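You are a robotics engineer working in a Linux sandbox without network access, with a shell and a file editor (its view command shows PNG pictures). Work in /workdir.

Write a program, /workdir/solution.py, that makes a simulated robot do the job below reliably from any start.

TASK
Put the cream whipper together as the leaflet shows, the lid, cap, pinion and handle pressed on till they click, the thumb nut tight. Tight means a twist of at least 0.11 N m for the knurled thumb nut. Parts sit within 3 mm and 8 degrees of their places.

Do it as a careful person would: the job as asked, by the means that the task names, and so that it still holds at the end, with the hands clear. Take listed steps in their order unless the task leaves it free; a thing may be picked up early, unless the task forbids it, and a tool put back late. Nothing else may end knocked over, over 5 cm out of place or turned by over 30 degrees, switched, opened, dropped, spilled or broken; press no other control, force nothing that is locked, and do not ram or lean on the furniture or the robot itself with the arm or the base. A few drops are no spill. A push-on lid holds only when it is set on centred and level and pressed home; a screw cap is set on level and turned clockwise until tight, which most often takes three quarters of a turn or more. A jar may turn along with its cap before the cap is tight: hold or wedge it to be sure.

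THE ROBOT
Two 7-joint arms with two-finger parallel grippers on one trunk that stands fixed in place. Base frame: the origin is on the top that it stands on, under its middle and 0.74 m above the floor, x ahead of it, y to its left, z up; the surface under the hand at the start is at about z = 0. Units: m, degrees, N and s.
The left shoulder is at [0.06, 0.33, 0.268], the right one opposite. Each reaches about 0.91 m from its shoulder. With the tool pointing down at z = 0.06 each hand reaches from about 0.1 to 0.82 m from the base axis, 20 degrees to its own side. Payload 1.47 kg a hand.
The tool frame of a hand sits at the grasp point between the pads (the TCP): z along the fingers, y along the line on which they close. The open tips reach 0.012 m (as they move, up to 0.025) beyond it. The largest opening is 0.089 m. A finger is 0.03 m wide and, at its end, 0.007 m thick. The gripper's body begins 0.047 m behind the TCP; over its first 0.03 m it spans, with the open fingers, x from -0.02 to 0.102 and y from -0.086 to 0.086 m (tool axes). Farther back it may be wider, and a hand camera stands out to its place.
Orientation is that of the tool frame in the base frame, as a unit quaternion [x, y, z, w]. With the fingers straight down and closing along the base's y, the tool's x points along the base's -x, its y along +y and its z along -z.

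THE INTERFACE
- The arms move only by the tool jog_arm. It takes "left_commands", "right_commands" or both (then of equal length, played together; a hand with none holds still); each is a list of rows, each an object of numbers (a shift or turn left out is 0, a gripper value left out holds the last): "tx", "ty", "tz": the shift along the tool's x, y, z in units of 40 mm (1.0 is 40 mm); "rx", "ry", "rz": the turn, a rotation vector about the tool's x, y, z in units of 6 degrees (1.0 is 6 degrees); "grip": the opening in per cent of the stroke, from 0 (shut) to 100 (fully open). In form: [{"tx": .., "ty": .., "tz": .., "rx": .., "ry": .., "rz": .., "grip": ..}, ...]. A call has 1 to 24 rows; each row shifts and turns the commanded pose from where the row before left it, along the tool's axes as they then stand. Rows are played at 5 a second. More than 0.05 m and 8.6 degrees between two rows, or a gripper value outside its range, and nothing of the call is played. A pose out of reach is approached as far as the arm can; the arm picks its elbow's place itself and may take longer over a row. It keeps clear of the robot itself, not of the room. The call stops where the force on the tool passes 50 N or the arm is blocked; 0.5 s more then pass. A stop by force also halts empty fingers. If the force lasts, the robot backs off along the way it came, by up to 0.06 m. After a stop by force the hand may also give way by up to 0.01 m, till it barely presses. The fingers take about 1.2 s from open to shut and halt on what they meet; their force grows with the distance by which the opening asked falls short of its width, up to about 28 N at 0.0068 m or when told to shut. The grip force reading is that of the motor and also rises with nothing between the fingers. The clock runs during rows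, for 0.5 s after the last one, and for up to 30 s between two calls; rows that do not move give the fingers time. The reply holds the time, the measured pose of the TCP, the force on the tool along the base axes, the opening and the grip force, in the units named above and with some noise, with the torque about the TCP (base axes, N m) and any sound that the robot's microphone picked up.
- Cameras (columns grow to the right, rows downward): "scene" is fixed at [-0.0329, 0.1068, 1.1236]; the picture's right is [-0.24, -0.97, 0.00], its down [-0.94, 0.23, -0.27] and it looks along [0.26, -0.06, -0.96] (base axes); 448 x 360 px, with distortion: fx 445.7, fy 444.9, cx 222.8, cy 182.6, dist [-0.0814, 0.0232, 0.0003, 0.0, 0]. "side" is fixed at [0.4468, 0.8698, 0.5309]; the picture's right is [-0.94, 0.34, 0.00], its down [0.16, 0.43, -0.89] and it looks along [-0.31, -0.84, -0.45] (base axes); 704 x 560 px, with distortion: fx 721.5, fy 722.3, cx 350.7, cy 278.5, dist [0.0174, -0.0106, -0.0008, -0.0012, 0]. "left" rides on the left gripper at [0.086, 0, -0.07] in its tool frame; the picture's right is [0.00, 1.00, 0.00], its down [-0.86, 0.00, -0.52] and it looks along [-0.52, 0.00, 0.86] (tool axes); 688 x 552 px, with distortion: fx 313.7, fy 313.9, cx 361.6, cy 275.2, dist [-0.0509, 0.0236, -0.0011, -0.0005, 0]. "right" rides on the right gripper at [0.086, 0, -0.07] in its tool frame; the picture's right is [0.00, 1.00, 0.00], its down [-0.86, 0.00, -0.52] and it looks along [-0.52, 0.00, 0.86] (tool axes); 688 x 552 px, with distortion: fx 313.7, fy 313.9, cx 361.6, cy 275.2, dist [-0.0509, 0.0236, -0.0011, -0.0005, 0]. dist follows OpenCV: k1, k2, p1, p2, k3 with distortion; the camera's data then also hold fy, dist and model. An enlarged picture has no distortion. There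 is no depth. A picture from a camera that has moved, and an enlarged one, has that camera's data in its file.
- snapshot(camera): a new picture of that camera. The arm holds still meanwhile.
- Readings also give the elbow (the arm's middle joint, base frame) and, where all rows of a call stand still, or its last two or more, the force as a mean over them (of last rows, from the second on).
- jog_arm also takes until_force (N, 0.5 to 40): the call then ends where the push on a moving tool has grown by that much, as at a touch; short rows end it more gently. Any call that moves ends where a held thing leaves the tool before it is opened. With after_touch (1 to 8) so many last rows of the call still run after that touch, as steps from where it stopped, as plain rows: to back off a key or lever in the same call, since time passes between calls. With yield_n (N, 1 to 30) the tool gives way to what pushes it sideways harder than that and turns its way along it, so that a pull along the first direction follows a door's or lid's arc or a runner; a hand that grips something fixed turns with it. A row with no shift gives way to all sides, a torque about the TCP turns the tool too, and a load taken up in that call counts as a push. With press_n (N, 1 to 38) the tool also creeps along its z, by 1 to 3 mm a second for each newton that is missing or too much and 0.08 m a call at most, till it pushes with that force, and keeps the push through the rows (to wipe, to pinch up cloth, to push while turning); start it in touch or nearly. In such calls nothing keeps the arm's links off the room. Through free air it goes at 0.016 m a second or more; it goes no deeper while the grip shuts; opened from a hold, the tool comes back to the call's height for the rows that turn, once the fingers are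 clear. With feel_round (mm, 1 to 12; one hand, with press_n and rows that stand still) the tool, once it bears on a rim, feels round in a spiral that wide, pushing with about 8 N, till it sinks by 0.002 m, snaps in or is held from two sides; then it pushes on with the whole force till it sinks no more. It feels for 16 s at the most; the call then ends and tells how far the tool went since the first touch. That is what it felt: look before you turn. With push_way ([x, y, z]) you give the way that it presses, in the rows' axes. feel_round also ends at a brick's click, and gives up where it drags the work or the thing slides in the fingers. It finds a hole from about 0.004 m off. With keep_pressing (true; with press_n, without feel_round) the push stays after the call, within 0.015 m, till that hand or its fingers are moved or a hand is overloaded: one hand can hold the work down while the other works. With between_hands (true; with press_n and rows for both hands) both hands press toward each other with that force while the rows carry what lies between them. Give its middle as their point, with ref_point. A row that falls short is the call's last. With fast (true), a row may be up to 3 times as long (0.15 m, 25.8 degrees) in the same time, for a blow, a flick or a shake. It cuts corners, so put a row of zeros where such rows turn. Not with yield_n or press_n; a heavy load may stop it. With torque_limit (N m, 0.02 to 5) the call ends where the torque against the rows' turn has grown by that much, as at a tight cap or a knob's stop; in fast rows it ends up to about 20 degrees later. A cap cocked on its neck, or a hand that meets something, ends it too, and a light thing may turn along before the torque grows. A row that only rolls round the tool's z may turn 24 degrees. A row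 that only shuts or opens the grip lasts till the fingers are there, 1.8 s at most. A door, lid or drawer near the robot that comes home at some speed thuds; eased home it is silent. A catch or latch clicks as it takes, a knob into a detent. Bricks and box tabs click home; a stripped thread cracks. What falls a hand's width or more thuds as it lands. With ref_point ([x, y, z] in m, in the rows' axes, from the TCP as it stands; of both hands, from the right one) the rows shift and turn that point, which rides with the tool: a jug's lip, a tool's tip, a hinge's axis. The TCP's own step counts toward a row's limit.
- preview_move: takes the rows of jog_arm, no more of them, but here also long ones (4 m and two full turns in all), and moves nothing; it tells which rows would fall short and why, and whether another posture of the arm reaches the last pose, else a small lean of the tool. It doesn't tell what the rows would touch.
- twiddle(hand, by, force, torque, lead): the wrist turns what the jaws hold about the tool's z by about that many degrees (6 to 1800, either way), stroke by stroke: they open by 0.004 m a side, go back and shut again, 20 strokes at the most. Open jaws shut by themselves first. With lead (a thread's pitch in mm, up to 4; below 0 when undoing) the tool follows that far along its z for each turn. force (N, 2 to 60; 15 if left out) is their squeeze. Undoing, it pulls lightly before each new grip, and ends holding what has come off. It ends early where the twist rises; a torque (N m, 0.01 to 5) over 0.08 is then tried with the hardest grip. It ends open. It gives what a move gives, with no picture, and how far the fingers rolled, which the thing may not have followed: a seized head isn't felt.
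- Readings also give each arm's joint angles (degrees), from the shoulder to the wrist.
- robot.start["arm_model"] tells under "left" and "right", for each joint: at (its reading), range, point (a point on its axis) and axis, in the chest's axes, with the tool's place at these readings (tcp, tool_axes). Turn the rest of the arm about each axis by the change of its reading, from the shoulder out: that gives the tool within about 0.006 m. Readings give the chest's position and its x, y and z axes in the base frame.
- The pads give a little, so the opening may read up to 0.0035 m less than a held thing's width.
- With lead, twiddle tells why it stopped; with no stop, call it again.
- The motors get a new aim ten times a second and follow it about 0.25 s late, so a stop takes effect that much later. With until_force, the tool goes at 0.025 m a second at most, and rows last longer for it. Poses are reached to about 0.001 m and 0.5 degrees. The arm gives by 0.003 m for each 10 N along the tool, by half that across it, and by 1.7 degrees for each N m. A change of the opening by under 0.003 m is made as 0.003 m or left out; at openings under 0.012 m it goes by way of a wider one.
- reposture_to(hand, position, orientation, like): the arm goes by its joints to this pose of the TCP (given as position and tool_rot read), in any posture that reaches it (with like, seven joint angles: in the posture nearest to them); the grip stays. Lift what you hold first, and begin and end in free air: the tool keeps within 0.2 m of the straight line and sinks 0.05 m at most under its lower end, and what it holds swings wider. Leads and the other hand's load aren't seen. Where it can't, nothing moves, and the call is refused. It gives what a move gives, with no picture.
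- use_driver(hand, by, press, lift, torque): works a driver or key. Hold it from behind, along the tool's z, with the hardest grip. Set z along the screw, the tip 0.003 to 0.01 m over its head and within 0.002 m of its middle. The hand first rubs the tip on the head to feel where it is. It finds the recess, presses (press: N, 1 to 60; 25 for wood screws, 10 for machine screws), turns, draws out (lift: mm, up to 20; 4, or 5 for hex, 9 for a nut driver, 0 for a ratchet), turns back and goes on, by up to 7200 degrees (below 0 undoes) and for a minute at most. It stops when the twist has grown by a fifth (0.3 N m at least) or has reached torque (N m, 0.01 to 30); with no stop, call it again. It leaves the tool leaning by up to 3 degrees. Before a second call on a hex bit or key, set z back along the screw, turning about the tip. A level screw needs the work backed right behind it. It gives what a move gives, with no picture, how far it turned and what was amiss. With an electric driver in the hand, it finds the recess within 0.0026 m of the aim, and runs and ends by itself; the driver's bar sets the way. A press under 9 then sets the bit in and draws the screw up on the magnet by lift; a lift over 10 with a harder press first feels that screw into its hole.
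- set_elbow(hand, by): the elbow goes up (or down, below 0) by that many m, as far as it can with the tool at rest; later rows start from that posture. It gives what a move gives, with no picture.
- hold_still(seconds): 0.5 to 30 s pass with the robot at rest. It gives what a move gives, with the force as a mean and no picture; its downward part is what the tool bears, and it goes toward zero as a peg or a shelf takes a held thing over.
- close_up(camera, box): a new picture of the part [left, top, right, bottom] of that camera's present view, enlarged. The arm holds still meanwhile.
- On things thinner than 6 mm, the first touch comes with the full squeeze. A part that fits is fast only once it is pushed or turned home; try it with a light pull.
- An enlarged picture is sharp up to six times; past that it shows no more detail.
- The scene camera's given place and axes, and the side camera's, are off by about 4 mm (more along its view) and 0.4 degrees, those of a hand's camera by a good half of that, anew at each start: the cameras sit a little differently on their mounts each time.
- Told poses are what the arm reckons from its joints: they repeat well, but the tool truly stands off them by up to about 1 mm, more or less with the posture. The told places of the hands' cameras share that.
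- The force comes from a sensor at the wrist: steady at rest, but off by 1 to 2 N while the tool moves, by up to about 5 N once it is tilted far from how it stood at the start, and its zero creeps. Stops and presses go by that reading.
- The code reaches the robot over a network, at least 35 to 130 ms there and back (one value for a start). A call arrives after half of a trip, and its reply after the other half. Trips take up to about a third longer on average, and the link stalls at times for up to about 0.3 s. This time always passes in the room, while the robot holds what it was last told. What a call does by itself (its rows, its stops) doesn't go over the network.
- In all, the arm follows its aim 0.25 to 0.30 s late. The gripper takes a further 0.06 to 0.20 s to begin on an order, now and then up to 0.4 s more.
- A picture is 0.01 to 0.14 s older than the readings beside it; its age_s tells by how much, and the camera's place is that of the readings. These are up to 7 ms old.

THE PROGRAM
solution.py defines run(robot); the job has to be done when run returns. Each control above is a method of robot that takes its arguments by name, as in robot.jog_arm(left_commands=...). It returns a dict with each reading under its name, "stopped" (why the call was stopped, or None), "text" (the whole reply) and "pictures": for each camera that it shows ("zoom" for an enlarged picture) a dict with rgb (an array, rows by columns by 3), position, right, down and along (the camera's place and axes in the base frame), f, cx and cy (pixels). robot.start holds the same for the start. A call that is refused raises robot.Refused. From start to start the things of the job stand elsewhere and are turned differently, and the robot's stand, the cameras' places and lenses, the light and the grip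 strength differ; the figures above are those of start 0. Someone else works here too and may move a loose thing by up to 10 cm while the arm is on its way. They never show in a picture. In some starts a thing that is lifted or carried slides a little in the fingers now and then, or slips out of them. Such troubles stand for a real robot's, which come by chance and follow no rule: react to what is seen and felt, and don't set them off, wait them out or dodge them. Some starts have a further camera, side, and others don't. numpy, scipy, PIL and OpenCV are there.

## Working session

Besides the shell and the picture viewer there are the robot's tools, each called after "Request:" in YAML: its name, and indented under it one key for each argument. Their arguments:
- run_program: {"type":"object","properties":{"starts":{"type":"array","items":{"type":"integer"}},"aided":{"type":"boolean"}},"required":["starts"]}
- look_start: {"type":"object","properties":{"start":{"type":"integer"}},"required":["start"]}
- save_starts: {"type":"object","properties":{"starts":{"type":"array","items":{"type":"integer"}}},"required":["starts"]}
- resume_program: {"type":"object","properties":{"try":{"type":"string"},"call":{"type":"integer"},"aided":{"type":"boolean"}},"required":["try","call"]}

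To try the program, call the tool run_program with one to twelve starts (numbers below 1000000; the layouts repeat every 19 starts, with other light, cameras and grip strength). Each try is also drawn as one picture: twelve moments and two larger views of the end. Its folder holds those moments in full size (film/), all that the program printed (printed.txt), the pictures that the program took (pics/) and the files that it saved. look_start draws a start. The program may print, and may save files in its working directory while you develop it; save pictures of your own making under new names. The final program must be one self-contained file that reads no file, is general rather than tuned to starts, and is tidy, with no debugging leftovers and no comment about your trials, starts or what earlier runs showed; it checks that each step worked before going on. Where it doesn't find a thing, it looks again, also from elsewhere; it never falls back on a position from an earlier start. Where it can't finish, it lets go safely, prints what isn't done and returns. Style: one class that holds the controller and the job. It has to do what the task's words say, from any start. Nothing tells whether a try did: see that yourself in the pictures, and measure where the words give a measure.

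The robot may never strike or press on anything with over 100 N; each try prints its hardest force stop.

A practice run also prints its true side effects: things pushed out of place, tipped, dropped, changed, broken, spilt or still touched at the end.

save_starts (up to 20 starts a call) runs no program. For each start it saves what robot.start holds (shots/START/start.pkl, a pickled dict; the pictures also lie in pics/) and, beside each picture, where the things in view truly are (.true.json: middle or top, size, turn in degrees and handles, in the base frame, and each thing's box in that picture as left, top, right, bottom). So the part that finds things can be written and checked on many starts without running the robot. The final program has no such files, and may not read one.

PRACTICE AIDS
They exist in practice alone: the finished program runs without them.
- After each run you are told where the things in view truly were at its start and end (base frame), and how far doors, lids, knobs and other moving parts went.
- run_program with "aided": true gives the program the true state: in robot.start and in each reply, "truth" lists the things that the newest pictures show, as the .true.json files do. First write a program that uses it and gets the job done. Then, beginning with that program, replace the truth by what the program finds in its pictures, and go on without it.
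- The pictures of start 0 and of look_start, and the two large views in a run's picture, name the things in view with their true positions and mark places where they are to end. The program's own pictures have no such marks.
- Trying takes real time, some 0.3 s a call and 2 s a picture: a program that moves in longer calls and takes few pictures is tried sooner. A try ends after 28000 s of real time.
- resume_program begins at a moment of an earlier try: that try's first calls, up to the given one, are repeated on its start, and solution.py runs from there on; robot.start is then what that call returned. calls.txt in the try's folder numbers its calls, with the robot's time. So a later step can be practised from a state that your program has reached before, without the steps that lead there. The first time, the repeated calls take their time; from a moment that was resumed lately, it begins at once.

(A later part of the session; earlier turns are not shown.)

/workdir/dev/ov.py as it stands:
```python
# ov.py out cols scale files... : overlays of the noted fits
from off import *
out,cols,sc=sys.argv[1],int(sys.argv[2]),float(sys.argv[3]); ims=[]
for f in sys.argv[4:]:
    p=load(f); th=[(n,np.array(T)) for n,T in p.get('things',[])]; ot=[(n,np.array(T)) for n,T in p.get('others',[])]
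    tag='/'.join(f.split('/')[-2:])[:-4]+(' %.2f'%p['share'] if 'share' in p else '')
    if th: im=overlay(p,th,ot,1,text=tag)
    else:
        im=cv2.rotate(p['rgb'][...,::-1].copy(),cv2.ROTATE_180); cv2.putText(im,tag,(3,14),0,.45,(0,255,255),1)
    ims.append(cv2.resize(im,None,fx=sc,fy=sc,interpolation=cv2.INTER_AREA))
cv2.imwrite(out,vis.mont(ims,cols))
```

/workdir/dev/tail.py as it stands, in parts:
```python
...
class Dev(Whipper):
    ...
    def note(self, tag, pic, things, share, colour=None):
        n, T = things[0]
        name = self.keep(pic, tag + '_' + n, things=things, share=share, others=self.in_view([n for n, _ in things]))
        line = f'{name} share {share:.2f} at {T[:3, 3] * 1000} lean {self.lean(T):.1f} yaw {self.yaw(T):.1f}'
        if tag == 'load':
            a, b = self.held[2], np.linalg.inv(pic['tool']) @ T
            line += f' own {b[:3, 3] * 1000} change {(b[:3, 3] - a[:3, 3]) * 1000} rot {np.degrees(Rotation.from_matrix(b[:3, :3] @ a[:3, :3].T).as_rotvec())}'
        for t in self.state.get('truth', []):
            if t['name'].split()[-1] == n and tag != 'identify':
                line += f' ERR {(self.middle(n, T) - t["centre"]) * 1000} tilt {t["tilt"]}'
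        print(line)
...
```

Request:
run_program:
  starts: [38,39,40,41,42,43]
  aided: true

```text
start 38: the program ran to its end; ended at 1124 s after 689 calls; force stops 0; side effects: none; picture: runs/024_start38/film.png
truly, at the start (base frame, m): whipper jar middle [0.316, 0.116, 0.055], turned 81.0 degrees; wooden dasher middle [0.133, 0.176, 0.062], turned 81.0 degrees; rubber sealing ring middle [0.197, 0.333, 0.004], turned -69.0 degrees; black spacer middle [0.206, 0.087, 0.005], turned -172.0 degrees; crank wheel middle [0.168, -0.042, 0.012], turned -123.0 degrees; whipper lid middle [0.305, -0.137, 0.028], turned 20.0 degrees; strainer cap middle [0.307, -0.278, 0.009], turned -74.0 degrees; brass pinion middle [0.156, -0.169, 0.01], turned -134.0 degrees; knurled thumb nut middle [0.439, -0.376, 0.008], turned 3.0 degrees; crank handle middle [0.107, 0.043, 0.009], turned 142.0 degrees; whipper leaflet middle [0.563, -0.02, 0.133], turned -87.0 degrees
truly, at the end (base frame, m): whipper jar middle [0.316, 0.116, 0.055], turned 81.0 degrees; wooden dasher middle [0.316, 0.117, 0.071], turned 125.0 degrees; rubber sealing ring middle [0.316, 0.116, 0.098], turned -163.0 degrees; black spacer middle [0.206, 0.087, 0.005], turned -172.0 degrees; crank wheel middle [0.168, -0.042, 0.012], turned -123.0 degrees; whipper lid middle [0.316, 0.116, 0.13], turned -180.0 degrees; strainer cap middle [0.328, 0.152, 0.125], turned -175.0 degrees; brass pinion middle [0.32, -0.099, 0.01], turned 45.0 degrees; knurled thumb nut middle [0.439, -0.376, 0.008], turned 3.0 degrees; crank handle middle [0.107, 0.043, 0.009], turned 142.0 degrees

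start 39: the program ran to its end; ended at 850 s after 494 calls; force stops 0; side effects: dairy grip is still touched; picture: runs/024_start39/film.png
truly, at the start (base frame, m): whipper jar middle [0.296, 0.096, 0.055], turned 125.0 degrees; wooden dasher middle [0.221, 0.271, 0.062], turned -87.0 degrees; rubber sealing ring middle [0.271, 0.428, 0.004], turned 175.0 degrees; black spacer middle [0.154, 0.082, 0.005], turned 160.0 degrees; crank wheel middle [0.123, -0.014, 0.012], turned -84.0 degrees; whipper lid middle [0.308, -0.087, 0.028], turned -165.0 degrees; strainer cap middle [0.458, -0.112, 0.009], turned -171.0 degrees; brass pinion middle [0.348, 0.24, 0.01], turned -156.0 degrees; knurled thumb nut middle [0.454, 0.009, 0.008], turned 91.0 degrees; crank handle middle [0.083, 0.101, 0.009], turned 124.0 degrees; whipper leaflet middle [0.608, 0.083, 0.133], turned -93.0 degrees
truly, at the end (base frame, m): whipper jar middle [0.296, 0.106, 0.055], turned 120.0 degrees; wooden dasher middle [0.296, 0.106, 0.071], turned -95.0 degrees; rubber sealing ring middle [0.296, 0.106, 0.098], turned 149.0 degrees; black spacer middle [0.322, 0.144, 0.121], turned 35.0 degrees; crank wheel middle [0.322, 0.144, 0.137], turned 54.0 degrees; whipper lid middle [0.296, 0.106, 0.13], turned 55.0 degrees; strainer cap middle [0.319, 0.076, 0.125], turned 4.0 degrees; brass pinion middle [0.296, 0.106, 0.131], turned 56.0 degrees; knurled thumb nut middle [0.322, 0.144, 0.151], turned -67.0 degrees; crank handle middle [0.088, 0.161, 0.318], turned 127.0 degrees

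start 40: the program ran to its end; ended at 790 s after 527 calls; force stops 0; side effects: none; picture: runs/024_start40/film.png
truly, at the start (base frame, m): whipper jar middle [0.033, 0.16, 0.055], turned 58.0 degrees; wooden dasher middle [0.223, 0.346, 0.062], turned 103.0 degrees; rubber sealing ring middle [0.27, 0.519, 0.004], turned 100.0 degrees; black spacer middle [0.339, 0.03, 0.005], turned -170.0 degrees; crank wheel middle [0.195, -0.239, 0.012], turned 166.0 degrees; whipper lid middle [0.292, 0.125, 0.028], turned -6.0 degrees; strainer cap middle [0.118, -0.074, 0.009], turned 126.0 degrees; brass pinion middle [0.086, 0.427, 0.01], turned 97.0 degrees; knurled thumb nut middle [0.168, 0.151, 0.008], turned 111.0 degrees; crank handle middle [0.204, 0.229, 0.009], turned -177.0 degrees; whipper leaflet middle [0.512, 0.164, 0.133], turned -91.0 degrees
truly, at the end (base frame, m): whipper jar middle [0.032, 0.16, 0.055], turned 58.0 degrees; wooden dasher middle [0.032, 0.16, 0.071], turned -9.0 degrees; rubber sealing ring middle [0.032, 0.159, 0.098], turned -86.0 degrees; black spacer middle [0.339, 0.03, 0.005], turned -170.0 degrees; crank wheel middle [0.195, -0.239, 0.012], turned 166.0 degrees; whipper lid middle [0.032, 0.16, 0.13], turned -180.0 degrees; strainer cap middle [0.044, 0.196, 0.125], turned 106.0 degrees; brass pinion middle [0.358, -0.18, 0.01], turned -135.0 degrees; knurled thumb nut middle [0.168, 0.151, 0.008], turned 111.0 degrees; crank handle middle [0.133, 0.338, 0.009], turned 166.0 degrees

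start 41: the program ran to its end; ended at 807 s after 526 calls; force stops 0; side effects: none; picture: runs/024_start41/film.png
truly, at the start (base frame, m): whipper jar middle [0.205, 0.067, 0.055], turned -144.0 degrees; wooden dasher middle [0.38, 0.193, 0.062], turned -57.0 degrees; rubber sealing ring middle [0.464, 0.404, 0.004], turned -83.0 degrees; black spacer middle [0.275, -0.053, 0.005], turned -165.0 degrees; crank wheel middle [0.483, -0.37, 0.012], turned 14.0 degrees; whipper lid middle [0.321, -0.21, 0.028], turned -6.0 degrees; strainer cap middle [0.338, -0.399, 0.009], turned 8.0 degrees; brass pinion middle [0.4, 0.017, 0.01], turned 72.0 degrees; knurled thumb nut middle [0.47, -0.056, 0.008], turned -47.0 degrees; crank handle middle [0.198, 0.238, 0.009], turned 117.0 degrees; whipper leaflet middle [0.663, -0.037, 0.133], turned -84.0 degrees
truly, at the end (base frame, m): whipper jar middle [0.205, 0.068, 0.055], turned -144.0 degrees; wooden dasher middle [0.205, 0.068, 0.071], turned -62.0 degrees; rubber sealing ring middle [0.205, 0.067, 0.098], turned -42.0 degrees; black spacer middle [0.275, -0.053, 0.005], turned -165.0 degrees; crank wheel middle [0.483, -0.37, 0.012], turned 14.0 degrees; whipper lid middle [0.205, 0.068, 0.13], turned 61.0 degrees; strainer cap middle [0.231, 0.04, 0.125], turned -130.0 degrees; brass pinion middle [0.361, -0.198, 0.01], turned -135.0 degrees; knurled thumb nut middle [0.47, -0.056, 0.008], turned -47.0 degrees; crank handle middle [0.198, 0.238, 0.009], turned 117.0 degrees

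start 42: the program ran to its end; ended at 326 s after 198 calls; force stops 0; side effects: none; picture: runs/024_start42/film.png
truly, at the start (base frame, m): whipper jar middle [0.386, 0.112, 0.055], turned 115.0 degrees; wooden dasher middle [0.344, 0.308, 0.062], turned -82.0 degrees; rubber sealing ring middle [0.377, 0.482, 0.004], turned 126.0 degrees; black spacer middle [0.214, 0.029, 0.005], turned 105.0 degrees; crank wheel middle [0.279, -0.278, 0.012], turned 28.0 degrees; whipper lid middle [0.38, -0.156, 0.028], turned -3.0 degrees; strainer cap middle [0.394, -0.005, 0.009], turned 122.0 degrees; brass pinion middle [0.149, 0.069, 0.01], turned -133.0 degrees; knurled thumb nut middle [0.202, -0.034, 0.008], turned 1.0 degrees; crank handle middle [0.265, 0.154, 0.009], turned 133.0 degrees; whipper leaflet middle [0.63, 0.18, 0.133], turned -97.0 degrees
truly, at the end (base frame, m): whipper jar middle [0.386, 0.112, 0.055], turned 115.0 degrees; wooden dasher middle [0.385, 0.112, 0.071], turned 171.0 degrees; rubber sealing ring middle [0.385, 0.113, 0.106], turned 66.0 degrees; black spacer middle [0.214, 0.029, 0.005], turned 105.0 degrees; crank wheel middle [0.279, -0.278, 0.012], turned 28.0 degrees; whipper lid middle [0.38, -0.156, 0.028], turned -3.0 degrees; strainer cap middle [0.394, -0.005, 0.009], turned 122.0 degrees; brass pinion middle [0.149, 0.069, 0.01], turned -133.0 degrees; knurled thumb nut middle [0.202, -0.034, 0.008], turned 1.0 degrees; crank handle middle [0.265, 0.154, 0.009], turned 133.0 degrees

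start 43: the program ran to its end; ended at 350 s after 198 calls; force stops 0; side effects: none; picture: runs/024_start43/film.png
truly, at the start (base frame, m): whipper jar middle [0.408, 0.105, 0.055], turned 89.0 degrees; wooden dasher middle [0.388, 0.243, 0.062], turned 53.0 degrees; rubber sealing ring middle [0.376, 0.424, 0.004], turned 66.0 degrees; black spacer middle [0.408, -0.014, 0.005], turned 130.0 degrees; crank wheel middle [0.182, -0.241, 0.012], turned 130.0 degrees; whipper lid middle [0.401, -0.249, 0.028], turned -133.0 degrees; strainer cap middle [0.388, -0.418, 0.009], turned -97.0 degrees; brass pinion middle [0.185, 0.062, 0.01], turned -144.0 degrees; knurled thumb nut middle [0.345, 0.0, 0.008], turned -128.0 degrees; crank handle middle [0.271, 0.083, 0.009], turned -29.0 degrees; whipper leaflet middle [0.663, 0.041, 0.133], turned -105.0 degrees
truly, at the end (base frame, m): whipper jar middle [0.408, 0.106, 0.055], turned 89.0 degrees; wooden dasher middle [0.408, 0.106, 0.071], turned -40.0 degrees; rubber sealing ring middle [0.376, 0.424, 0.004], turned 66.0 degrees; black spacer middle [0.408, -0.014, 0.005], turned 130.0 degrees; crank wheel middle [0.182, -0.241, 0.012], turned 130.0 degrees; whipper lid middle [0.401, -0.249, 0.028], turned -133.0 degrees; strainer cap middle [0.388, -0.418, 0.009], turned -97.0 degrees; brass pinion middle [0.185, 0.062, 0.01], turned -144.0 degrees; knurled thumb nut middle [0.345, 0.0, 0.008], turned -128.0 degrees; crank handle middle [0.271, 0.083, 0.009], turned -29.0 degrees
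```

```bash
cd /workdir && for s in 38 39 40 41 42 43; do echo "=== $s"; grep -E "^(Setback|== dump|Not done|The whip|REFUSED|calibration)|heard" runs/024_start$s/log.txt | cut -c1-170; done
```

```text
=== 38
calibration right [ 1.35  0.58 -0.14] [-0.05 -0.07 -0.05] [ 0.11 -0.16  0.09 -0.05 -0.32  0.09 -0.13 -0.08 -0.19  0.06  0.23 -0.16 -0.05  0.19  0.2   0.06  0.14 -0.04]
Setback: the views of the left camera do not agree.
calibration left [-1.73  0.29  3.58] [-0.1   0.01  0.04] [-0.07 -0.12  0.11 -0.03 -0.05  0.13  0.03 -0.1  -0.13  0.15  0.09 -0.13 -0.09  0.17  0.04]
== dump dasher call 167 t 312.1 cpu 168
== dump ring call 195 t 351.6 cpu 175
== dump lid call 248 t 432.9 cpu 187
Setback: the lid is not where it was.
   > 300 jog_arm 514.0 ['heard: snap']
== dump cap call 304 t 516.6 cpu 196
Setback: the cap lies badly in the fingers.
Setback: the cap is not where it was.
Setback: the cap lies badly in the fingers.
Setback: the cap lies badly in the fingers.
Setback: the cap lies badly in the fingers.
   > 460 jog_arm 779.0 ['heard: snap']
== dump pinion call 464 t 781.6 cpu 246
Setback: the pinion lies badly in the fingers.
Setback: the pinion lies badly in the fingers.
Setback: the pinion lies badly in the fingers.
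Setback: the pinion lies badly in the fingers.
Setback: the pinion lies badly in the fingers.
Setback: the pinion lies badly in the fingers.
Setback: the pinion lies badly in the fingers.
Setback: the pinion lies badly in the fingers.
Setback: the pinion lies badly in the fingers.
Not done: pinion, spacer, wheel, nut, handle.
== dump end call 689 t 1123.5 cpu 309
=== 39
calibration right [-0.47 -1.31  0.65] [-0.29 -0.08 -0.03] [-0.07 -0.14  0.2  -0.15  0.04  0.04  0.01 -0.01 -0.1  -0.03  0.15 -0.09  0.04 -0.1  -0.2   0.2   0.07  0.16]
calibration left [-1.33 -0.55  0.83] [ 0.23 -0.01  0.02] [-0.07 -0.01 -0.14 -0.08  0.07 -0.2   0.02  0.09 -0.24  0.01  0.01  0.   -0.02 -0.09 -0.05  0.15 -0.07  0.63]
== dump dasher call 125 t 222.7 cpu 138
== dump ring call 153 t 258.2 cpu 144
== dump lid call 181 t 291.9 cpu 149
   > 218 jog_arm 344.5 ['heard: snap']
== dump cap call 222 t 346.9 cpu 154
   > 261 jog_arm 408.0 ['heard: snap']
== dump pinion call 265 t 410.5 cpu 158
Setback: the pinion does not go on.
   > 325 jog_arm 500.2 ['heard: snap']
== dump spacer call 329 t 502.7 cpu 169
== dump wheel call 359 t 548.8 cpu 176
== dump nut call 388 t 593.5 cpu 184
== dump handle call 418 t 779.5 cpu 192
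REFUSED reposture_to {'hand': 'left', 'position': array([0.35, 0.18, 0.29]), 'like': array([-11.77,  20.65,  -0.51, 125.1 ,  57.93, 128.32,  30.17]), 'orientation': array
REFUSED reposture_to {'hand': 'left', 'position': array([0.33, 0.19, 0.29]), 'like': array([-25.98,  -5.16,  -0.75, 160.23,  78.  , 113.09,  25.95]), 'orientation': array
Setback: the left hand does not get the handle to its place.
REFUSED reposture_to {'hand': 'left', 'position': array([ 0.31, -0.11,  0.24]), 'like': array([58.12, 23.9 , -0.13, 81.9 ,  4.61, 93.72, 13.01]), 'orientation': array([ 0
REFUSED reposture_to {'hand': 'left', 'position': array([ 0.22, -0.09,  0.24]), 'like': array([ 71.79,  11.03,   0.39,  99.91,  -5.96,  88.25, -16.11]), 'orientation': ar
REFUSED reposture_to {'hand': 'left', 'position': array([ 0.25, -0.19,  0.24]), 'like': array([66.42, 34.49, -0.01, 65.81,  7.39, 98.33, 21.8 ]), 'orientation': array([ 0
REFUSED reposture_to {'hand': 'left', 'position': array([ 0.21, -0.09,  0.24]), 'like': array([ 66.7 ,  10.52,  -0.5 , 100.67,   7.34,  87.56,  20.18]), 'orientation': ar
REFUSED reposture_to {'hand': 'left', 'position': array([ 0.32, -0.11,  0.24]), 'like': array([ 63.16,  22.56,   0.33,  84.16,  -8.8 ,  91.4 , -24.81]), 'orientation': ar
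REFUSED reposture_to {'hand': 'left', 'position': array([ 0.31, -0.12,  0.24]), 'like': array([54.9 , 17.  , -1.25, 93.21, 16.62, 82.21, 50.1 ]), 'orientation': array([ 0
Setback: the left hand does not get to a place for the handle.
REFUSED reposture_to {'hand': 'left', 'position': array([ 0.31, -0.11,  0.24]), 'like': array([58.12, 23.9 , -0.13, 81.9 ,  4.61, 93.72, 13.01]), 'orientation': array([ 0
REFUSED reposture_to {'hand': 'left', 'position': array([ 0.22, -0.09,  0.24]), 'like': array([ 71.79,  11.03,   0.39,  99.91,  -5.96,  88.25, -16.11]), 'orientation': ar
REFUSED reposture_to {'hand': 'left', 'position': array([ 0.25, -0.19,  0.24]), 'like': array([66.42, 34.49, -0.01, 65.81,  7.39, 98.33, 21.8 ]), 'orientation': array([ 0
REFUSED reposture_to {'hand': 'left', 'position': array([ 0.21, -0.09,  0.24]), 'like': array([ 66.7 ,  10.52,  -0.5 , 100.67,   7.34,  87.56,  20.18]), 'orientation': ar
REFUSED reposture_to {'hand': 'left', 'position': array([ 0.32, -0.11,  0.24]), 'like': array([ 63.16,  22.56,   0.33,  84.16,  -8.8 ,  91.4 , -24.81]), 'orientation': ar
REFUSED reposture_to {'hand': 'left', 'position': array([ 0.31, -0.12,  0.24]), 'like': array([54.9 , 17.  , -1.25, 93.21, 16.62, 82.21, 50.1 ]), 'orientation': array([ 0
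Setback: the left hand does not get to a place for the handle.
REFUSED reposture_to {'hand': 'left', 'position': array([ 0.31, -0.11,  0.24]), 'like': array([58.12, 23.9 , -0.13, 81.9 ,  4.61, 93.72, 13.01]), 'orientation': array([ 0
REFUSED reposture_to {'hand': 'left', 'position': array([ 0.22, -0.09,  0.24]), 'like': array([ 71.79,  11.03,   0.39,  99.91,  -5.96,  88.25, -16.11]), 'orientation': ar
REFUSED reposture_to {'hand': 'left', 'position': array([ 0.25, -0.19,  0.24]), 'like': array([66.42, 34.49, -0.01, 65.81,  7.39, 98.33, 21.8 ]), 'orientation': array([ 0
REFUSED reposture_to {'hand': 'left', 'position': array([ 0.21, -0.09,  0.24]), 'like': array([ 66.7 ,  10.52,  -0.5 , 100.67,   7.34,  87.56,  20.18]), 'orientation': ar
REFUSED reposture_to {'hand': 'left', 'position': array([ 0.32, -0.11,  0.24]), 'like': array([ 63.16,  22.56,   0.33,  84.16,  -8.8 ,  91.4 , -24.81]), 'orientation': ar
REFUSED reposture_to {'hand': 'left', 'position': array([ 0.31, -0.12,  0.24]), 'like': array([54.9 , 17.  , -1.25, 93.21, 16.62, 82.21, 50.1 ]), 'orientation': array([ 0
Setback: the left hand does not get to a place for the handle.
REFUSED reposture_to {'hand': 'left', 'position': array([ 0.31, -0.11,  0.24]), 'like': array([58.12, 23.9 , -0.13, 81.9 ,  4.61, 93.72, 13.01]), 'orientation': array([ 0
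REFUSED reposture_to {'hand': 'left', 'position': array([ 0.22, -0.09,  0.24]), 'like': array([ 71.79,  11.03,   0.39,  99.91,  -5.96,  88.25, -16.11]), 'orientation': ar
REFUSED reposture_to {'hand': 'left', 'position': array([ 0.25, -0.19,  0.24]), 'like': array([66.42, 34.49, -0.01, 65.81,  7.39, 98.33, 21.8 ]), 'orientation': array([ 0
REFUSED reposture_to {'hand': 'left', 'position': array([ 0.21, -0.09,  0.24]), 'like': array([ 66.7 ,  10.52,  -0.5 , 100.67,   7.34,  87.56,  20.18]), 'orientation': ar
REFUSED reposture_to {'hand': 'left', 'position': array([ 0.32, -0.11,  0.24]), 'like': array([ 63.16,  22.56,   0.33,  84.16,  -8.8 ,  91.4 , -24.81]), 'orientation': ar
REFUSED reposture_to {'hand': 'left', 'position': array([ 0.31, -0.12,  0.24]), 'like': array([54.9 , 17.  , -1.25, 93.21, 16.62, 82.21, 50.1 ]), 'orientation': array([ 0
Setback: the left hand does not get to a place for the handle.
REFUSED reposture_to {'hand': 'left', 'position': array([ 0.31, -0.11,  0.24]), 'like': array([58.12, 23.9 , -0.13, 81.9 ,  4.61, 93.72, 13.01]), 'orientation': array([ 0
REFUSED reposture_to {'hand': 'left', 'position': array([ 0.22, -0.09,  0.24]), 'like': array([ 71.79,  11.03,   0.39,  99.91,  -5.96,  88.25, -16.11]), 'orientation': ar
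REFUSED reposture_to {'hand': 'left', 'position': array([ 0.25, -0.19,  0.24]), 'like': array([66.42, 34.49, -0.01, 65.81,  7.39, 98.33, 21.8 ]), 'orientation': array([ 0
REFUSED reposture_to {'hand': 'left', 'position': array([ 0.21, -0.09,  0.24]), 'like': array([ 66.7 ,  10.52,  -0.5 , 100.67,   7.34,  87.56,  20.18]), 'orientation': ar
REFUSED reposture_to {'hand': 'left', 'position': array([ 0.32, -0.11,  0.24]), 'like': array([ 63.16,  22.56,   0.33,  84.16,  -8.8 ,  91.4 , -24.81]), 'orientation': ar
REFUSED reposture_to {'hand': 'left', 'position': array([ 0.31, -0.12,  0.24]), 'like': array([54.9 , 17.  , -1.25, 93.21, 16.62, 82.21, 50.1 ]), 'orientation': array([ 0
Setback: the left hand does not get to a place for the handle.
REFUSED reposture_to {'hand': 'left', 'position': array([ 0.31, -0.11,  0.24]), 'like': array([58.12, 23.9 , -0.13, 81.9 ,  4.61, 93.72, 13.01]), 'orientation': array([ 0
REFUSED reposture_to {'hand': 'left', 'position': array([ 0.22, -0.09,  0.24]), 'like': array([ 71.79,  11.03,   0.39,  99.91,  -5.96,  88.25, -16.11]), 'orientation': ar
REFUSED reposture_to {'hand': 'left', 'position': array([ 0.25, -0.19,  0.24]), 'like': array([66.42, 34.49, -0.01, 65.81,  7.39, 98.33, 21.8 ]), 'orientation': array([ 0
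REFUSED reposture_to {'hand': 'left', 'position': array([ 0.21, -0.09,  0.24]), 'like': array([ 66.7 ,  10.52,  -0.5 , 100.67,   7.34,  87.56,  20.18]), 'orientation': ar
REFUSED reposture_to {'hand': 'left', 'position': array([ 0.32, -0.11,  0.24]), 'like': array([ 63.16,  22.56,   0.33,  84.16,  -8.8 ,  91.4 , -24.81]), 'orientation': ar
REFUSED reposture_to {'hand': 'left', 'position': array([ 0.31, -0.12,  0.24]), 'like': array([54.9 , 17.  , -1.25, 93.21, 16.62, 82.21, 50.1 ]), 'orientation': array([ 0
Setback: the left hand does not get to a place for the handle.
REFUSED reposture_to {'hand': 'left', 'position': array([ 0.31, -0.11,  0.24]), 'like': array([58.12, 23.9 , -0.13, 81.9 ,  4.61, 93.72, 13.01]), 'orientation': array([ 0
REFUSED reposture_to {'hand': 'left', 'position': array([ 0.22, -0.09,  0.24]), 'like': array([ 71.79,  11.03,   0.39,  99.91,  -5.96,  88.25, -16.11]), 'orientation': ar
REFUSED reposture_to {'hand': 'left', 'position': array([ 0.25, -0.19,  0.24]), 'like': array([66.42, 34.49, -0.01, 65.81,  7.39, 98.33, 21.8 ]), 'orientation': array([ 0
REFUSED reposture_to {'hand': 'left', 'position': array([ 0.21, -0.09,  0.24]), 'like': array([ 66.7 ,  10.52,  -0.5 , 100.67,   7.34,  87.56,  20.18]), 'orientation': ar
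REFUSED reposture_to {'hand': 'left', 'position': array([ 0.32, -0.11,  0.24]), 'like': array([ 63.16,  22.56,   0.33,  84.16,  -8.8 ,  91.4 , -24.81]), 'orientation': ar
REFUSED reposture_to {'hand': 'left', 'position': array([ 0.31, -0.12,  0.24]), 'like': array([54.9 , 17.  , -1.25, 93.21, 16.62, 82.21, 50.1 ]), 'orientation': array([ 0
Setback: the left hand does not get to a place for the handle.
REFUSED reposture_to {'hand': 'left', 'position': array([ 0.31, -0.11,  0.24]), 'like': array([58.12, 23.9 , -0.13, 81.9 ,  4.61, 93.72, 13.01]), 'orientation': array([ 0
REFUSED reposture_to {'hand': 'left', 'position': array([ 0.22, -0.09,  0.24]), 'like': array([ 71.79,  11.03,   0.39,  99.91,  -5.96,  88.25, -16.11]), 'orientation': ar
REFUSED reposture_to {'hand': 'left', 'position': array([ 0.25, -0.19,  0.24]), 'like': array([66.42, 34.49, -0.01, 65.81,  7.39, 98.33, 21.8 ]), 'orientation': array([ 0
REFUSED reposture_to {'hand': 'left', 'position': array([ 0.21, -0.09,  0.24]), 'like': array([ 66.7 ,  10.52,  -0.5 , 100.67,   7.34,  87.56,  20.18]), 'orientation': ar
REFUSED reposture_to {'hand': 'left', 'position': array([ 0.32, -0.11,  0.24]), 'like': array([ 63.16,  22.56,   0.33,  84.16,  -8.8 ,  91.4 , -24.81]), 'orientation': ar
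REFUSED reposture_to {'hand': 'left', 'position': array([ 0.31, -0.12,  0.24]), 'like': array([54.9 , 17.  , -1.25, 93.21, 16.62, 82.21, 50.1 ]), 'orientation': array([ 0
Setback: the left hand does not get to a place for the handle.
REFUSED reposture_to {'hand': 'left', 'position': array([ 0.31, -0.11,  0.24]), 'like': array([58.12, 23.9 , -0.13, 81.9 ,  4.61, 93.72, 13.01]), 'orientation': array([ 0
REFUSED reposture_to {'hand': 'left', 'position': array([ 0.22, -0.09,  0.24]), 'like': array([ 71.79,  11.03,   0.39,  99.91,  -5.96,  88.25, -16.11]), 'orientation': ar
REFUSED reposture_to {'hand': 'left', 'position': array([ 0.25, -0.19,  0.24]), 'like': array([66.42, 34.49, -0.01, 65.81,  7.39, 98.33, 21.8 ]), 'orientation': array([ 0
REFUSED reposture_to {'hand': 'left', 'position': array([ 0.21, -0.09,  0.24]), 'like': array([ 66.7 ,  10.52,  -0.5 , 100.67,   7.34,  87.56,  20.18]), 'orientation': ar
REFUSED reposture_to {'hand': 'left', 'position': array([ 0.32, -0.11,  0.24]), 'like': array([ 63.16,  22.56,   0.33,  84.16,  -8.8 ,  91.4 , -24.81]), 'orientation': ar
REFUSED reposture_to {'hand': 'left', 'position': array([ 0.31, -0.12,  0.24]), 'like': array([54.9 , 17.  , -1.25, 93.21, 16.62, 82.21, 50.1 ]), 'orientation': array([ 0
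Setback: the left hand does not get to a place for the handle.
REFUSED reposture_to {'hand': 'left', 'position': array([ 0.31, -0.11,  0.24]), 'like': array([58.12, 23.9 , -0.13, 81.9 ,  4.61, 93.72, 13.01]), 'orientation': array([ 0
REFUSED reposture_to {'hand': 'left', 'position': array([ 0.22, -0.09,  0.24]), 'like': array([ 71.79,  11.03,   0.39,  99.91,  -5.96,  88.25, -16.11]), 'orientation': ar
REFUSED reposture_to {'hand': 'left', 'position': array([ 0.25, -0.19,  0.24]), 'like': array([66.42, 34.49, -0.01, 65.81,  7.39, 98.33, 21.8 ]), 'orientation': array([ 0
REFUSED reposture_to {'hand': 'left', 'position': array([ 0.21, -0.09,  0.24]), 'like': array([ 66.7 ,  10.52,  -0.5 , 100.67,   7.34,  87.56,  20.18]), 'orientation': ar
REFUSED reposture_to {'hand': 'left', 'position': array([ 0.32, -0.11,  0.24]), 'like': array([ 63.16,  22.56,   0.33,  84.16,  -8.8 ,  91.4 , -24.81]), 'orientation': ar
REFUSED reposture_to {'hand': 'left', 'position': array([ 0.31, -0.12,  0.24]), 'like': array([54.9 , 17.  , -1.25, 93.21, 16.62, 82.21, 50.1 ]), 'orientation': array([ 0
Setback: the left hand does not get to a place for the handle.
REFUSED reposture_to {'hand': 'left', 'position': array([0.17, 0.75, 0.33]), 'like': array([-75.,  -5.,   0., 105.,   0.,  85.,   0.]), 'orientation': array([ 0.79,  0.61
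Not done: handle.
== dump end call 494 t 850.3 cpu 239
=== 40
calibration right [-1.01  1.17  0.58] [-0.16  0.19  0.11] [-0.04  0.01 -0.02 -0.18  0.12 -0.02  0.05  0.14 -0.09  0.1  -0.03  0.08 -0.01 -0.06  0.03  0.09 -0.18  0.02]
calibration left [ 0.07  0.3  -1.71] [-0.02  0.13  0.08] [-0.06 -0.05  0.04  0.01  0.01  0.11  0.05 -0.1  -0.17  0.01 -0.19  0.05  0.2   0.18 -0.05 -0.22  0.13  0.01]
== dump dasher call 130 t 242.4 cpu 158
== dump ring call 158 t 277.2 cpu 165
Setback: the ring has slipped out of the fingers.
Setback: the ring has slipped out of the fingers.
== dump lid call 231 t 392.6 cpu 179
   > 269 jog_arm 448.5 ['heard: snap']
== dump cap call 273 t 450.9 cpu 184
   > 311 jog_arm 502.4 ['heard: snap']
== dump pinion call 315 t 504.8 cpu 190
Setback: the pinion is not where it was.
Setback: the pinion lies badly in the fingers.
REFUSED reposture_to {'hand': 'left', 'position': array([0.01, 0.16, 0.29]), 'like': array([152.  ,  -9.16,   1.33, 139.66, -31.67, 124.21, -24.21]), 'orientation': array
Setback: the left hand does not get the pinion to its place.
REFUSED reposture_to {'hand': 'left', 'position': array([0.01, 0.16, 0.29]), 'like': array([152.54,  -9.97,   1.4 , 140.14, -31.88, 123.91, -24.39]), 'orientation': array
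Setback: the left hand does not get the pinion to its place.
REFUSED reposture_to {'hand': 'left', 'position': array([0.01, 0.16, 0.29]), 'like': array([152.14,  -9.32,   1.35, 140.01, -31.78, 124.03, -24.16]), 'orientation': array
Setback: the left hand does not get the pinion to its place.
REFUSED reposture_to {'hand': 'left', 'position': array([0.01, 0.16, 0.29]), 'like': array([152.29,  -9.59,   1.37, 140.29, -31.89, 123.86, -24.2 ]), 'orientation': array
Setback: the left hand does not get the pinion to its place.
REFUSED reposture_to {'hand': 'left', 'position': array([0.01, 0.16, 0.29]), 'like': array([152.53,  -9.7 ,   1.39, 140.43, -31.98, 123.85, -24.2 ]), 'orientation': array
Setback: the left hand does not get the pinion to its place.
REFUSED reposture_to {'hand': 'left', 'position': array([0.01, 0.16, 0.29]), 'like': array([152.31,  -9.91,   1.38, 140.5 , -31.92, 123.65, -24.27]), 'orientation': array
Setback: the left hand does not get the pinion to its place.
REFUSED reposture_to {'hand': 'left', 'position': array([0.01, 0.16, 0.29]), 'like': array([152.46,  -9.9 ,   1.39, 140.44, -31.95, 123.75, -24.28]), 'orientation': array
Setback: the left hand does not get the pinion to its place.
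Not done: pinion, spacer, wheel, nut, handle.
== dump end call 527 t 790.3 cpu 250
=== 41
calibration right [ 0.59 -0.41  2.32] [-0.02 -0.06 -0.04] [ 0.02  0.02  0.06  0.06 -0.12  0.02 -0.09 -0.08 -0.23 -0.05  0.12 -0.1  -0.03 -0.01  0.09  0.09  0.08  0.17]
calibration left [ 0.91 -2.66  4.97] [0.09 0.07 0.02] [-0.09 -0.04 -0.11 -0.14 -0.01 -0.08 -0.08  0.01 -0.28  0.14 -0.05  0.13  0.14  0.08  0.36  0.02  0.01  0.  ]
== dump dasher call 130 t 250.8 cpu 158
Setback: the dasher does not sit right.
Setback: the dasher does not sit right.
== dump ring call 165 t 290.3 cpu 166
Setback: the fingers missed the ring.
== dump lid call 212 t 359.0 cpu 177
Setback: the lid is not where it was.
   > 264 jog_arm 431.4 ['heard: snap']
== dump cap call 268 t 433.9 cpu 185
   > 305 jog_arm 490.1 ['heard: snap']
== dump pinion call 309 t 492.6 cpu 190
Setback: the pinion lies badly in the fingers.
Setback: the pinion does not go on.
Setback: the left hand does not get the pinion to its place.
Setback: the pinion lies badly in the fingers.
Setback: the pinion lies badly in the fingers.
Setback: the pinion lies badly in the fingers.
Setback: the pinion lies badly in the fingers.
Setback: the pinion lies badly in the fingers.
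Setback: the pinion lies badly in the fingers.
Not done: pinion, spacer, wheel, nut, handle.
== dump end call 526 t 807.4 cpu 250
=== 42
calibration right [ 2.2  -0.12 -0.28] [-0.11  0.14  0.04] [ 0.01  0.12  0.33  0.03  0.14  0.06  0.04  0.11  0.2   0.05 -0.02 -0.15 -0.14 -0.11 -0.29  0.02 -0.23 -0.16]
calibration left [ 0.26 -1.    0.57] [ 0.06 -0.04 -0.04] [ 0.01  0.24 -0.05  0.14  0.19 -0.06  0.02  0.13 -0.08  0.05 -0.14  0.3  -0.15 -0.12 -0.2  -0.07 -0.29  0.1 ]
== dump dasher call 123 t 241.3 cpu 155
== dump ring call 151 t 278.1 cpu 160
Setback: the ring does not sit right.
Setback: the ring does not sit right.
Setback: the ring does not sit right.
Setback: the ring does not sit right.
Setback: the ring does not sit right.
Setback: the ring does not sit right.
Setback: the ring does not sit right.
Setback: the ring does not sit right.
Setback: the ring does not sit right.
Not done: ring, lid, cap, pinion, spacer, wheel, nut, handle.
== dump end call 198 t 326.0 cpu 175
=== 43
calibration right [-0.37 -0.15  1.6 ] [0.12 0.2  0.12] [-0.05  0.1   0.09  0.11 -0.07  0.25 -0.06 -0.13 -0.16  0.04 -0.12 -0.17  0.1   0.19 -0.09 -0.15  0.03  0.09]
calibration left [-0.48 -2.43 -1.55] [ 0.06 -0.11 -0.04] [ 0.07 -0.3  -0.21 -0.06 -0.4  -0.17 -0.06 -0.22 -0.42 -0.06  0.21 -0.09  0.14  0.3   0.56 -0.03  0.42  0.32]
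== dump dasher call 127 t 249.8 cpu 156
Setback: the right hand does not get the dasher to its place.
== dump ring call 195 t 340.2 cpu 168
Setback: there is no way to take the ring.
Setback: there is no way to take the ring.
Setback: there is no way to take the ring.
Setback: there is no way to take the ring.
Setback: there is no way to take the ring.
Setback: there is no way to take the ring.
Setback: there is no way to take the ring.
Setback: there is no way to take the ring.
Setback: there is no way to take the ring.
Not done: ring, lid, cap, pinion, spacer, wheel, nut, handle.
== dump end call 198 t 350.0 cpu 169
```

```bash
cd /workdir && cat > dev/lg.sh <<'EOF'
#!/bin/bash
# lg.sh run from to [n] : part of a log, shortened
sed -n "/== dump $2/,/== dump $3/p" /workdir/runs/$1/log.txt | sed -E 's/ +/ /g; s/\[ /[/g; s/([0-9]\.[0-9])[0-9]+([] ])/\1\2/g; s/ aim-off \[[^]]*\]//; s/ M \[[^]]*\]//; s/^ > [0-9]+ jog_arm [0-9.]+ ..stopped in row [0-9]+ .[a-z]+ hand.: touch..$//; s/, .orientation.: array\([^)]*\)//' | grep -v '^$' | head -${4:-40} | cut -c1-${5:-200}
EOF
chmod +x dev/lg.sh; cat > dev/sm.sh <<'EOF'
#!/bin/bash
# sm.sh prefix : one summary per try
for d in /workdir/runs/$1*; do echo -n "${d##*/}: "; grep -E "^(Setback|== dump|Not done|The whip|REFUSED|Traceback)" $d/log.txt | sed -E 's/^== dump end call ([0-9]+) t ([0-9]+).*cpu/END \1 \2s cpu/; s/^== dump (...).*/\1/; s/^REFUSED.*/REF/; s/Setback: the /!/; s/ in the fingers//' | uniq -c | sed -E 's/^ *1 //; s/^ *([0-9]+) /\1x/' | tr '\n' ' ' | cut -c1-${2:-420}; echo; done
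EOF
chmod +x dev/sm.sh; sed -i 's/share {share:.2f}/s{100 * share:.0f}/' dev/tail.py; grep -E "load_cap|load_pinion|gripped|laid" runs/024_start38/log.txt | sed -E 's/ +/ /g' | cut -c1-220 | sed -n 1,24p
```

```text
 gripped dasher off [ 0.01 -0.15 -0.15] tilt 10 l t 331.4 F [-0.1, 0.4, 0.3] M [-0.07, -0.04, -0.01] w 0.0176
 gripped ring off [-0.11 0.28 -0.37] tilt 10 l t 376.0 F [-0.2, 0.0, 0.8] M [0.01, -0.05, -0.02] w 0.0088
 laid ring short 0.0000 lean 0 tilt 14 l t 388.3 F [-0.6, 0.1, 1.0] M [-0.02, -0.06, -0.01] w 0.008
 gripped ring off [-1.09 1.07 -0.77] tilt 0 r t 413.3 F [-0.2, 0.0, 0.1] M [-0.01, 0.0, 0.02] w 0.0099
 gripped lid off [-0.04 0.08 -0.37] tilt 0 r t 474.9 F [-1.0, -0.2, -0.2] M [-0.12, -0.04, -0.06] w 0.0141
 gripped cap off [-0.25 0.3 -0.26] tilt 0 l t 540.7 F [-0.2, 0.0, 0.9] M [-0.08, -0.07, -0.02] w 0.0269
k385_load_cap share 0.32 at [ 314.27 -281.43 46.05] lean 9.9 yaw 0.0 own [ 4.9 -0.72 26.28] change [ 5.15 -0.72 -2.57] rot [1.67 9.76 0.12] ERR [ 5.83 -2.68 6.42] tilt 1
k386_load_cap share 0.32 at [408.38 347.14 25.56] lean 7.6 yaw 119.9 own [-14.6 -0.37 43.07] change [-14.35 -0.37 14.21] rot [ 0.02 -7.53 -0. ] ERR [ 6.8 -10.9 -10.01] tilt 0
 laid cap short 0.0000 lean 0 tilt 0 l t 561.9 F [-0.6, 0.4, 0.8] M [-0.07, -0.06, -0.02] w 0.0269
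 gripped cap off [-0.11 0.11 -0.21] tilt 0 l t 609.6 F [-0.5, 0.3, 0.6] M [-0.08, -0.06, -0.02] w 0.0269
k416_load_cap share 0.28 at [352.17 302.5 42.94] lean 4.9 yaw -0.1 own [ 2.21 -0.06 27.61] change [ 2.32 -0.06 -1.3 ] rot [ 0.81 4.93 -0. ] ERR [ 2.68 -2.04 2.41] tilt 0
k417_load_cap share 0.31 at [398.67 355.97 41.23] lean 5.2 yaw -129.7 own [ 1.95 0.06 27.75] change [ 2.06 0.06 -1.16] rot [0.24 5.04 0.01] ERR [-1.34 -3.25 1.7 ] tilt 0
 laid cap short 0.0000 lean 0 tilt 0 l t 631.3 F [-0.4, 0.3, 0.8] M [-0.05, -0.05, -0.02] w 0.0269
 gripped cap off [-0.1 0.3 -0.27] tilt 0 l t 649.6 F [-0.2, 0.3, 0.4] M [-0.04, -0.06, -0.02] w 0.0264
k420_load_cap share 0.26 at [401.84 352.71 45.03] lean 0.3 yaw -130.1 own [ 3.66 -0.55 23.9 ] change [ 3.76 -0.55 -4.96] rot [-0.01 0.18 0. ] ERR [ 1.84 -7.25 5.53] tilt 0
k421_load_cap share 0.27 at [ 299.26 -264.36 43.92] lean 0.6 yaw -150.0 own [ 3.1 -0.43 24.3 ] change [ 3.2 -0.43 -4.55] rot [-0.16 -0.47 -0. ] ERR [-0.72 -7.44 4.42] tilt 0
 laid cap short 0.0000 lean 0 tilt 0 l t 670.0 F [-0.6, 0.5, 0.7] M [-0.06, -0.11, -0.02] w 0.0264
 gripped cap off [ 0.18 -0.66 -0.14] tilt 0 l t 690.4 F [-0.3, 0.3, 0.4] M [-0.07, -0.05, -0.02] w 0.0264
k424_load_cap share 0.33 at [ 312.71 -266.49 27.82] lean 9.0 yaw -150.2 own [-13.58 -0.34 41.28] change [-13.76 -0.34 12.31] rot [ 0.9 -8.97 -0.06] ERR [ 11.63 -6.72 -11.79] tilt 0
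k425_load_cap share 0.28 at [318.54 -89.6 29.14] lean 6.3 yaw -30.3 own [-10.87 0.1 39.62] change [-11.05 0.1 10.65] rot [-1.2 -6.32 0.09] ERR [ -1.28 9.49 -10.41] tilt 0
 laid cap short 0.0000 lean 0 tilt 0 l t 711.7 F [-0.6, 0.3, 0.7] M [-0.05, -0.1, -0.02] w 0.0264
 gripped cap off [-0.68 0.56 -0.02] tilt 0 r t 736.6 F [0.2, 0.2, 0.4] M [-0.04, 0.01, 0.02] w 0.0269
k428_load_cap share 0.78 at [322.38 -99.14 39.98] lean 0.1 yaw -30.0 own [-1.97 -0.01 29.28] change [-1.3 -0.01 0.18] rot [ 0.05 -0.01 -0. ] ERR [ 1.36 -0.14 -0.52] tilt 0
k429_load_cap share 0.79 at [328.75 152.72 175.86] lean 0.2 yaw 140.3 own [-1.91 -0.01 29.24] change [ 0.06 0. -0.04] rot [0.01 0.07 0. ] ERR [0.72 0.74 0.36] tilt 0
```

```bash
cd /workdir && export OMP_NUM_THREADS=1 OPENBLAS_NUM_THREADS=1 && ls runs/024_start38 | grep -c identify; grep -E "load_pinion" runs/024_start38/log.txt | sed -E 's/ +/ /g' | cut -c1-200 | head -3; grep -E "load_pinion" runs/024_start41/log.txt | sed -E 's/ +/ /g' | cut -c1-200 | head -3;  grep -E "load_pinion" runs/024_start40/log.txt | sed -E 's/ +/ /g' | cut -c1-200 | head -3; python3 dev/ov.py v/a.png 3 .62 runs/024_start38/k385_load_cap.png runs/024_start38/k420_load_cap.png runs/024_start38/k428_load_cap.png $(ls runs/024_start38/k*_load_pinion.png | head -1) $(ls runs/024_start41/k*_load_pinion.png | head -1) $(ls runs/024_start40/k*_load_pinion.png | head -1)
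```

```text
718
k436_load_pinion share 0.29 at [ 160.77 -170.58 37.36] lean 82.8 yaw -133.7 own [ 2.28 0.14 33.32] change [-12.99 0.14 15.87] rot [-0.01 -7.31 0. ] ERR [ -8.83 -13.63 -10.89] tilt 90
k437_load_pinion share 0.29 at [ 318.12 -100.51 35.81] lean 80.7 yaw 135.1 own [ 2.15 0.14 33.98] change [-13.12 0.14 16.53] rot [-0.01 -9.31 0. ] ERR [-11.66 8.25 -10.94] tilt 90
k440_load_pinion share 0.30 at [319.84 -96.63 29.69] lean 62.9 yaw 134.7 own [ 1.21 0.3 40.29] change [-16.77 0.3 16.81] rot [ -0.03 -27.02 0.01] ERR [ -8.93 5.23 -12.95] tilt 90
k415_load_pinion share 0.31 at [396.63 7.68 48.45] lean 83.3 yaw 71.9 own [17.06 -0.14 23.05] change [-0.69 -0.14 0.9 ] rot [-0.23 -6.77 0.02] ERR [-1.05 -2.11 0.09] tilt 90
k416_load_pinion share 0.41 at [ 360.97 -204.98 33.84] lean 94.4 yaw 134.9 own [ 5.01 -0.21 36.26] change [-12.73 -0.21 14.12] rot [0.05 4.33 0. ] ERR [ -6.89 3.9 -17.22] tilt 90
k419_load_pinion share 0.73 at [ 365.83 -205.34 48.51] lean 90.0 yaw 134.9 own [17.07 -1.16 23.62] change [-0.5 -1.16 -0.17] rot [-0.04 0.01 0. ] ERR [-0.06 -1.43 -0.51] tilt 90
k411_load_pinion share 0.45 at [191.15 431.19 47.19] lean 90.2 yaw 177.9 own [19.65 -0.14 16.22] change [ 2.26 -0.14 -0.03] rot [-0.08 0.25 -0. ] ERR [-1.84 0.7 -0.86] tilt 90
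k412_load_pinion share 0.47 at [229.62 29.93 49.14] lean 90.1 yaw 135.0 own [19.67 -0.14 16.19] change [ 2.28 -0.14 -0.05] rot [-0. 0.26 0. ] ERR [-0.28 -0.18 0.12] tilt 90
k415_load_pinion share 0.74 at [222.73 33.86 48.34] lean 90.2 yaw 134.6 own [20.23 -0.12 24.66] change [ 2.41 -0.12 0.79] rot [0.7 0.29 0. ] ERR [-1.11 -0.18 -0.72] tilt 90
```

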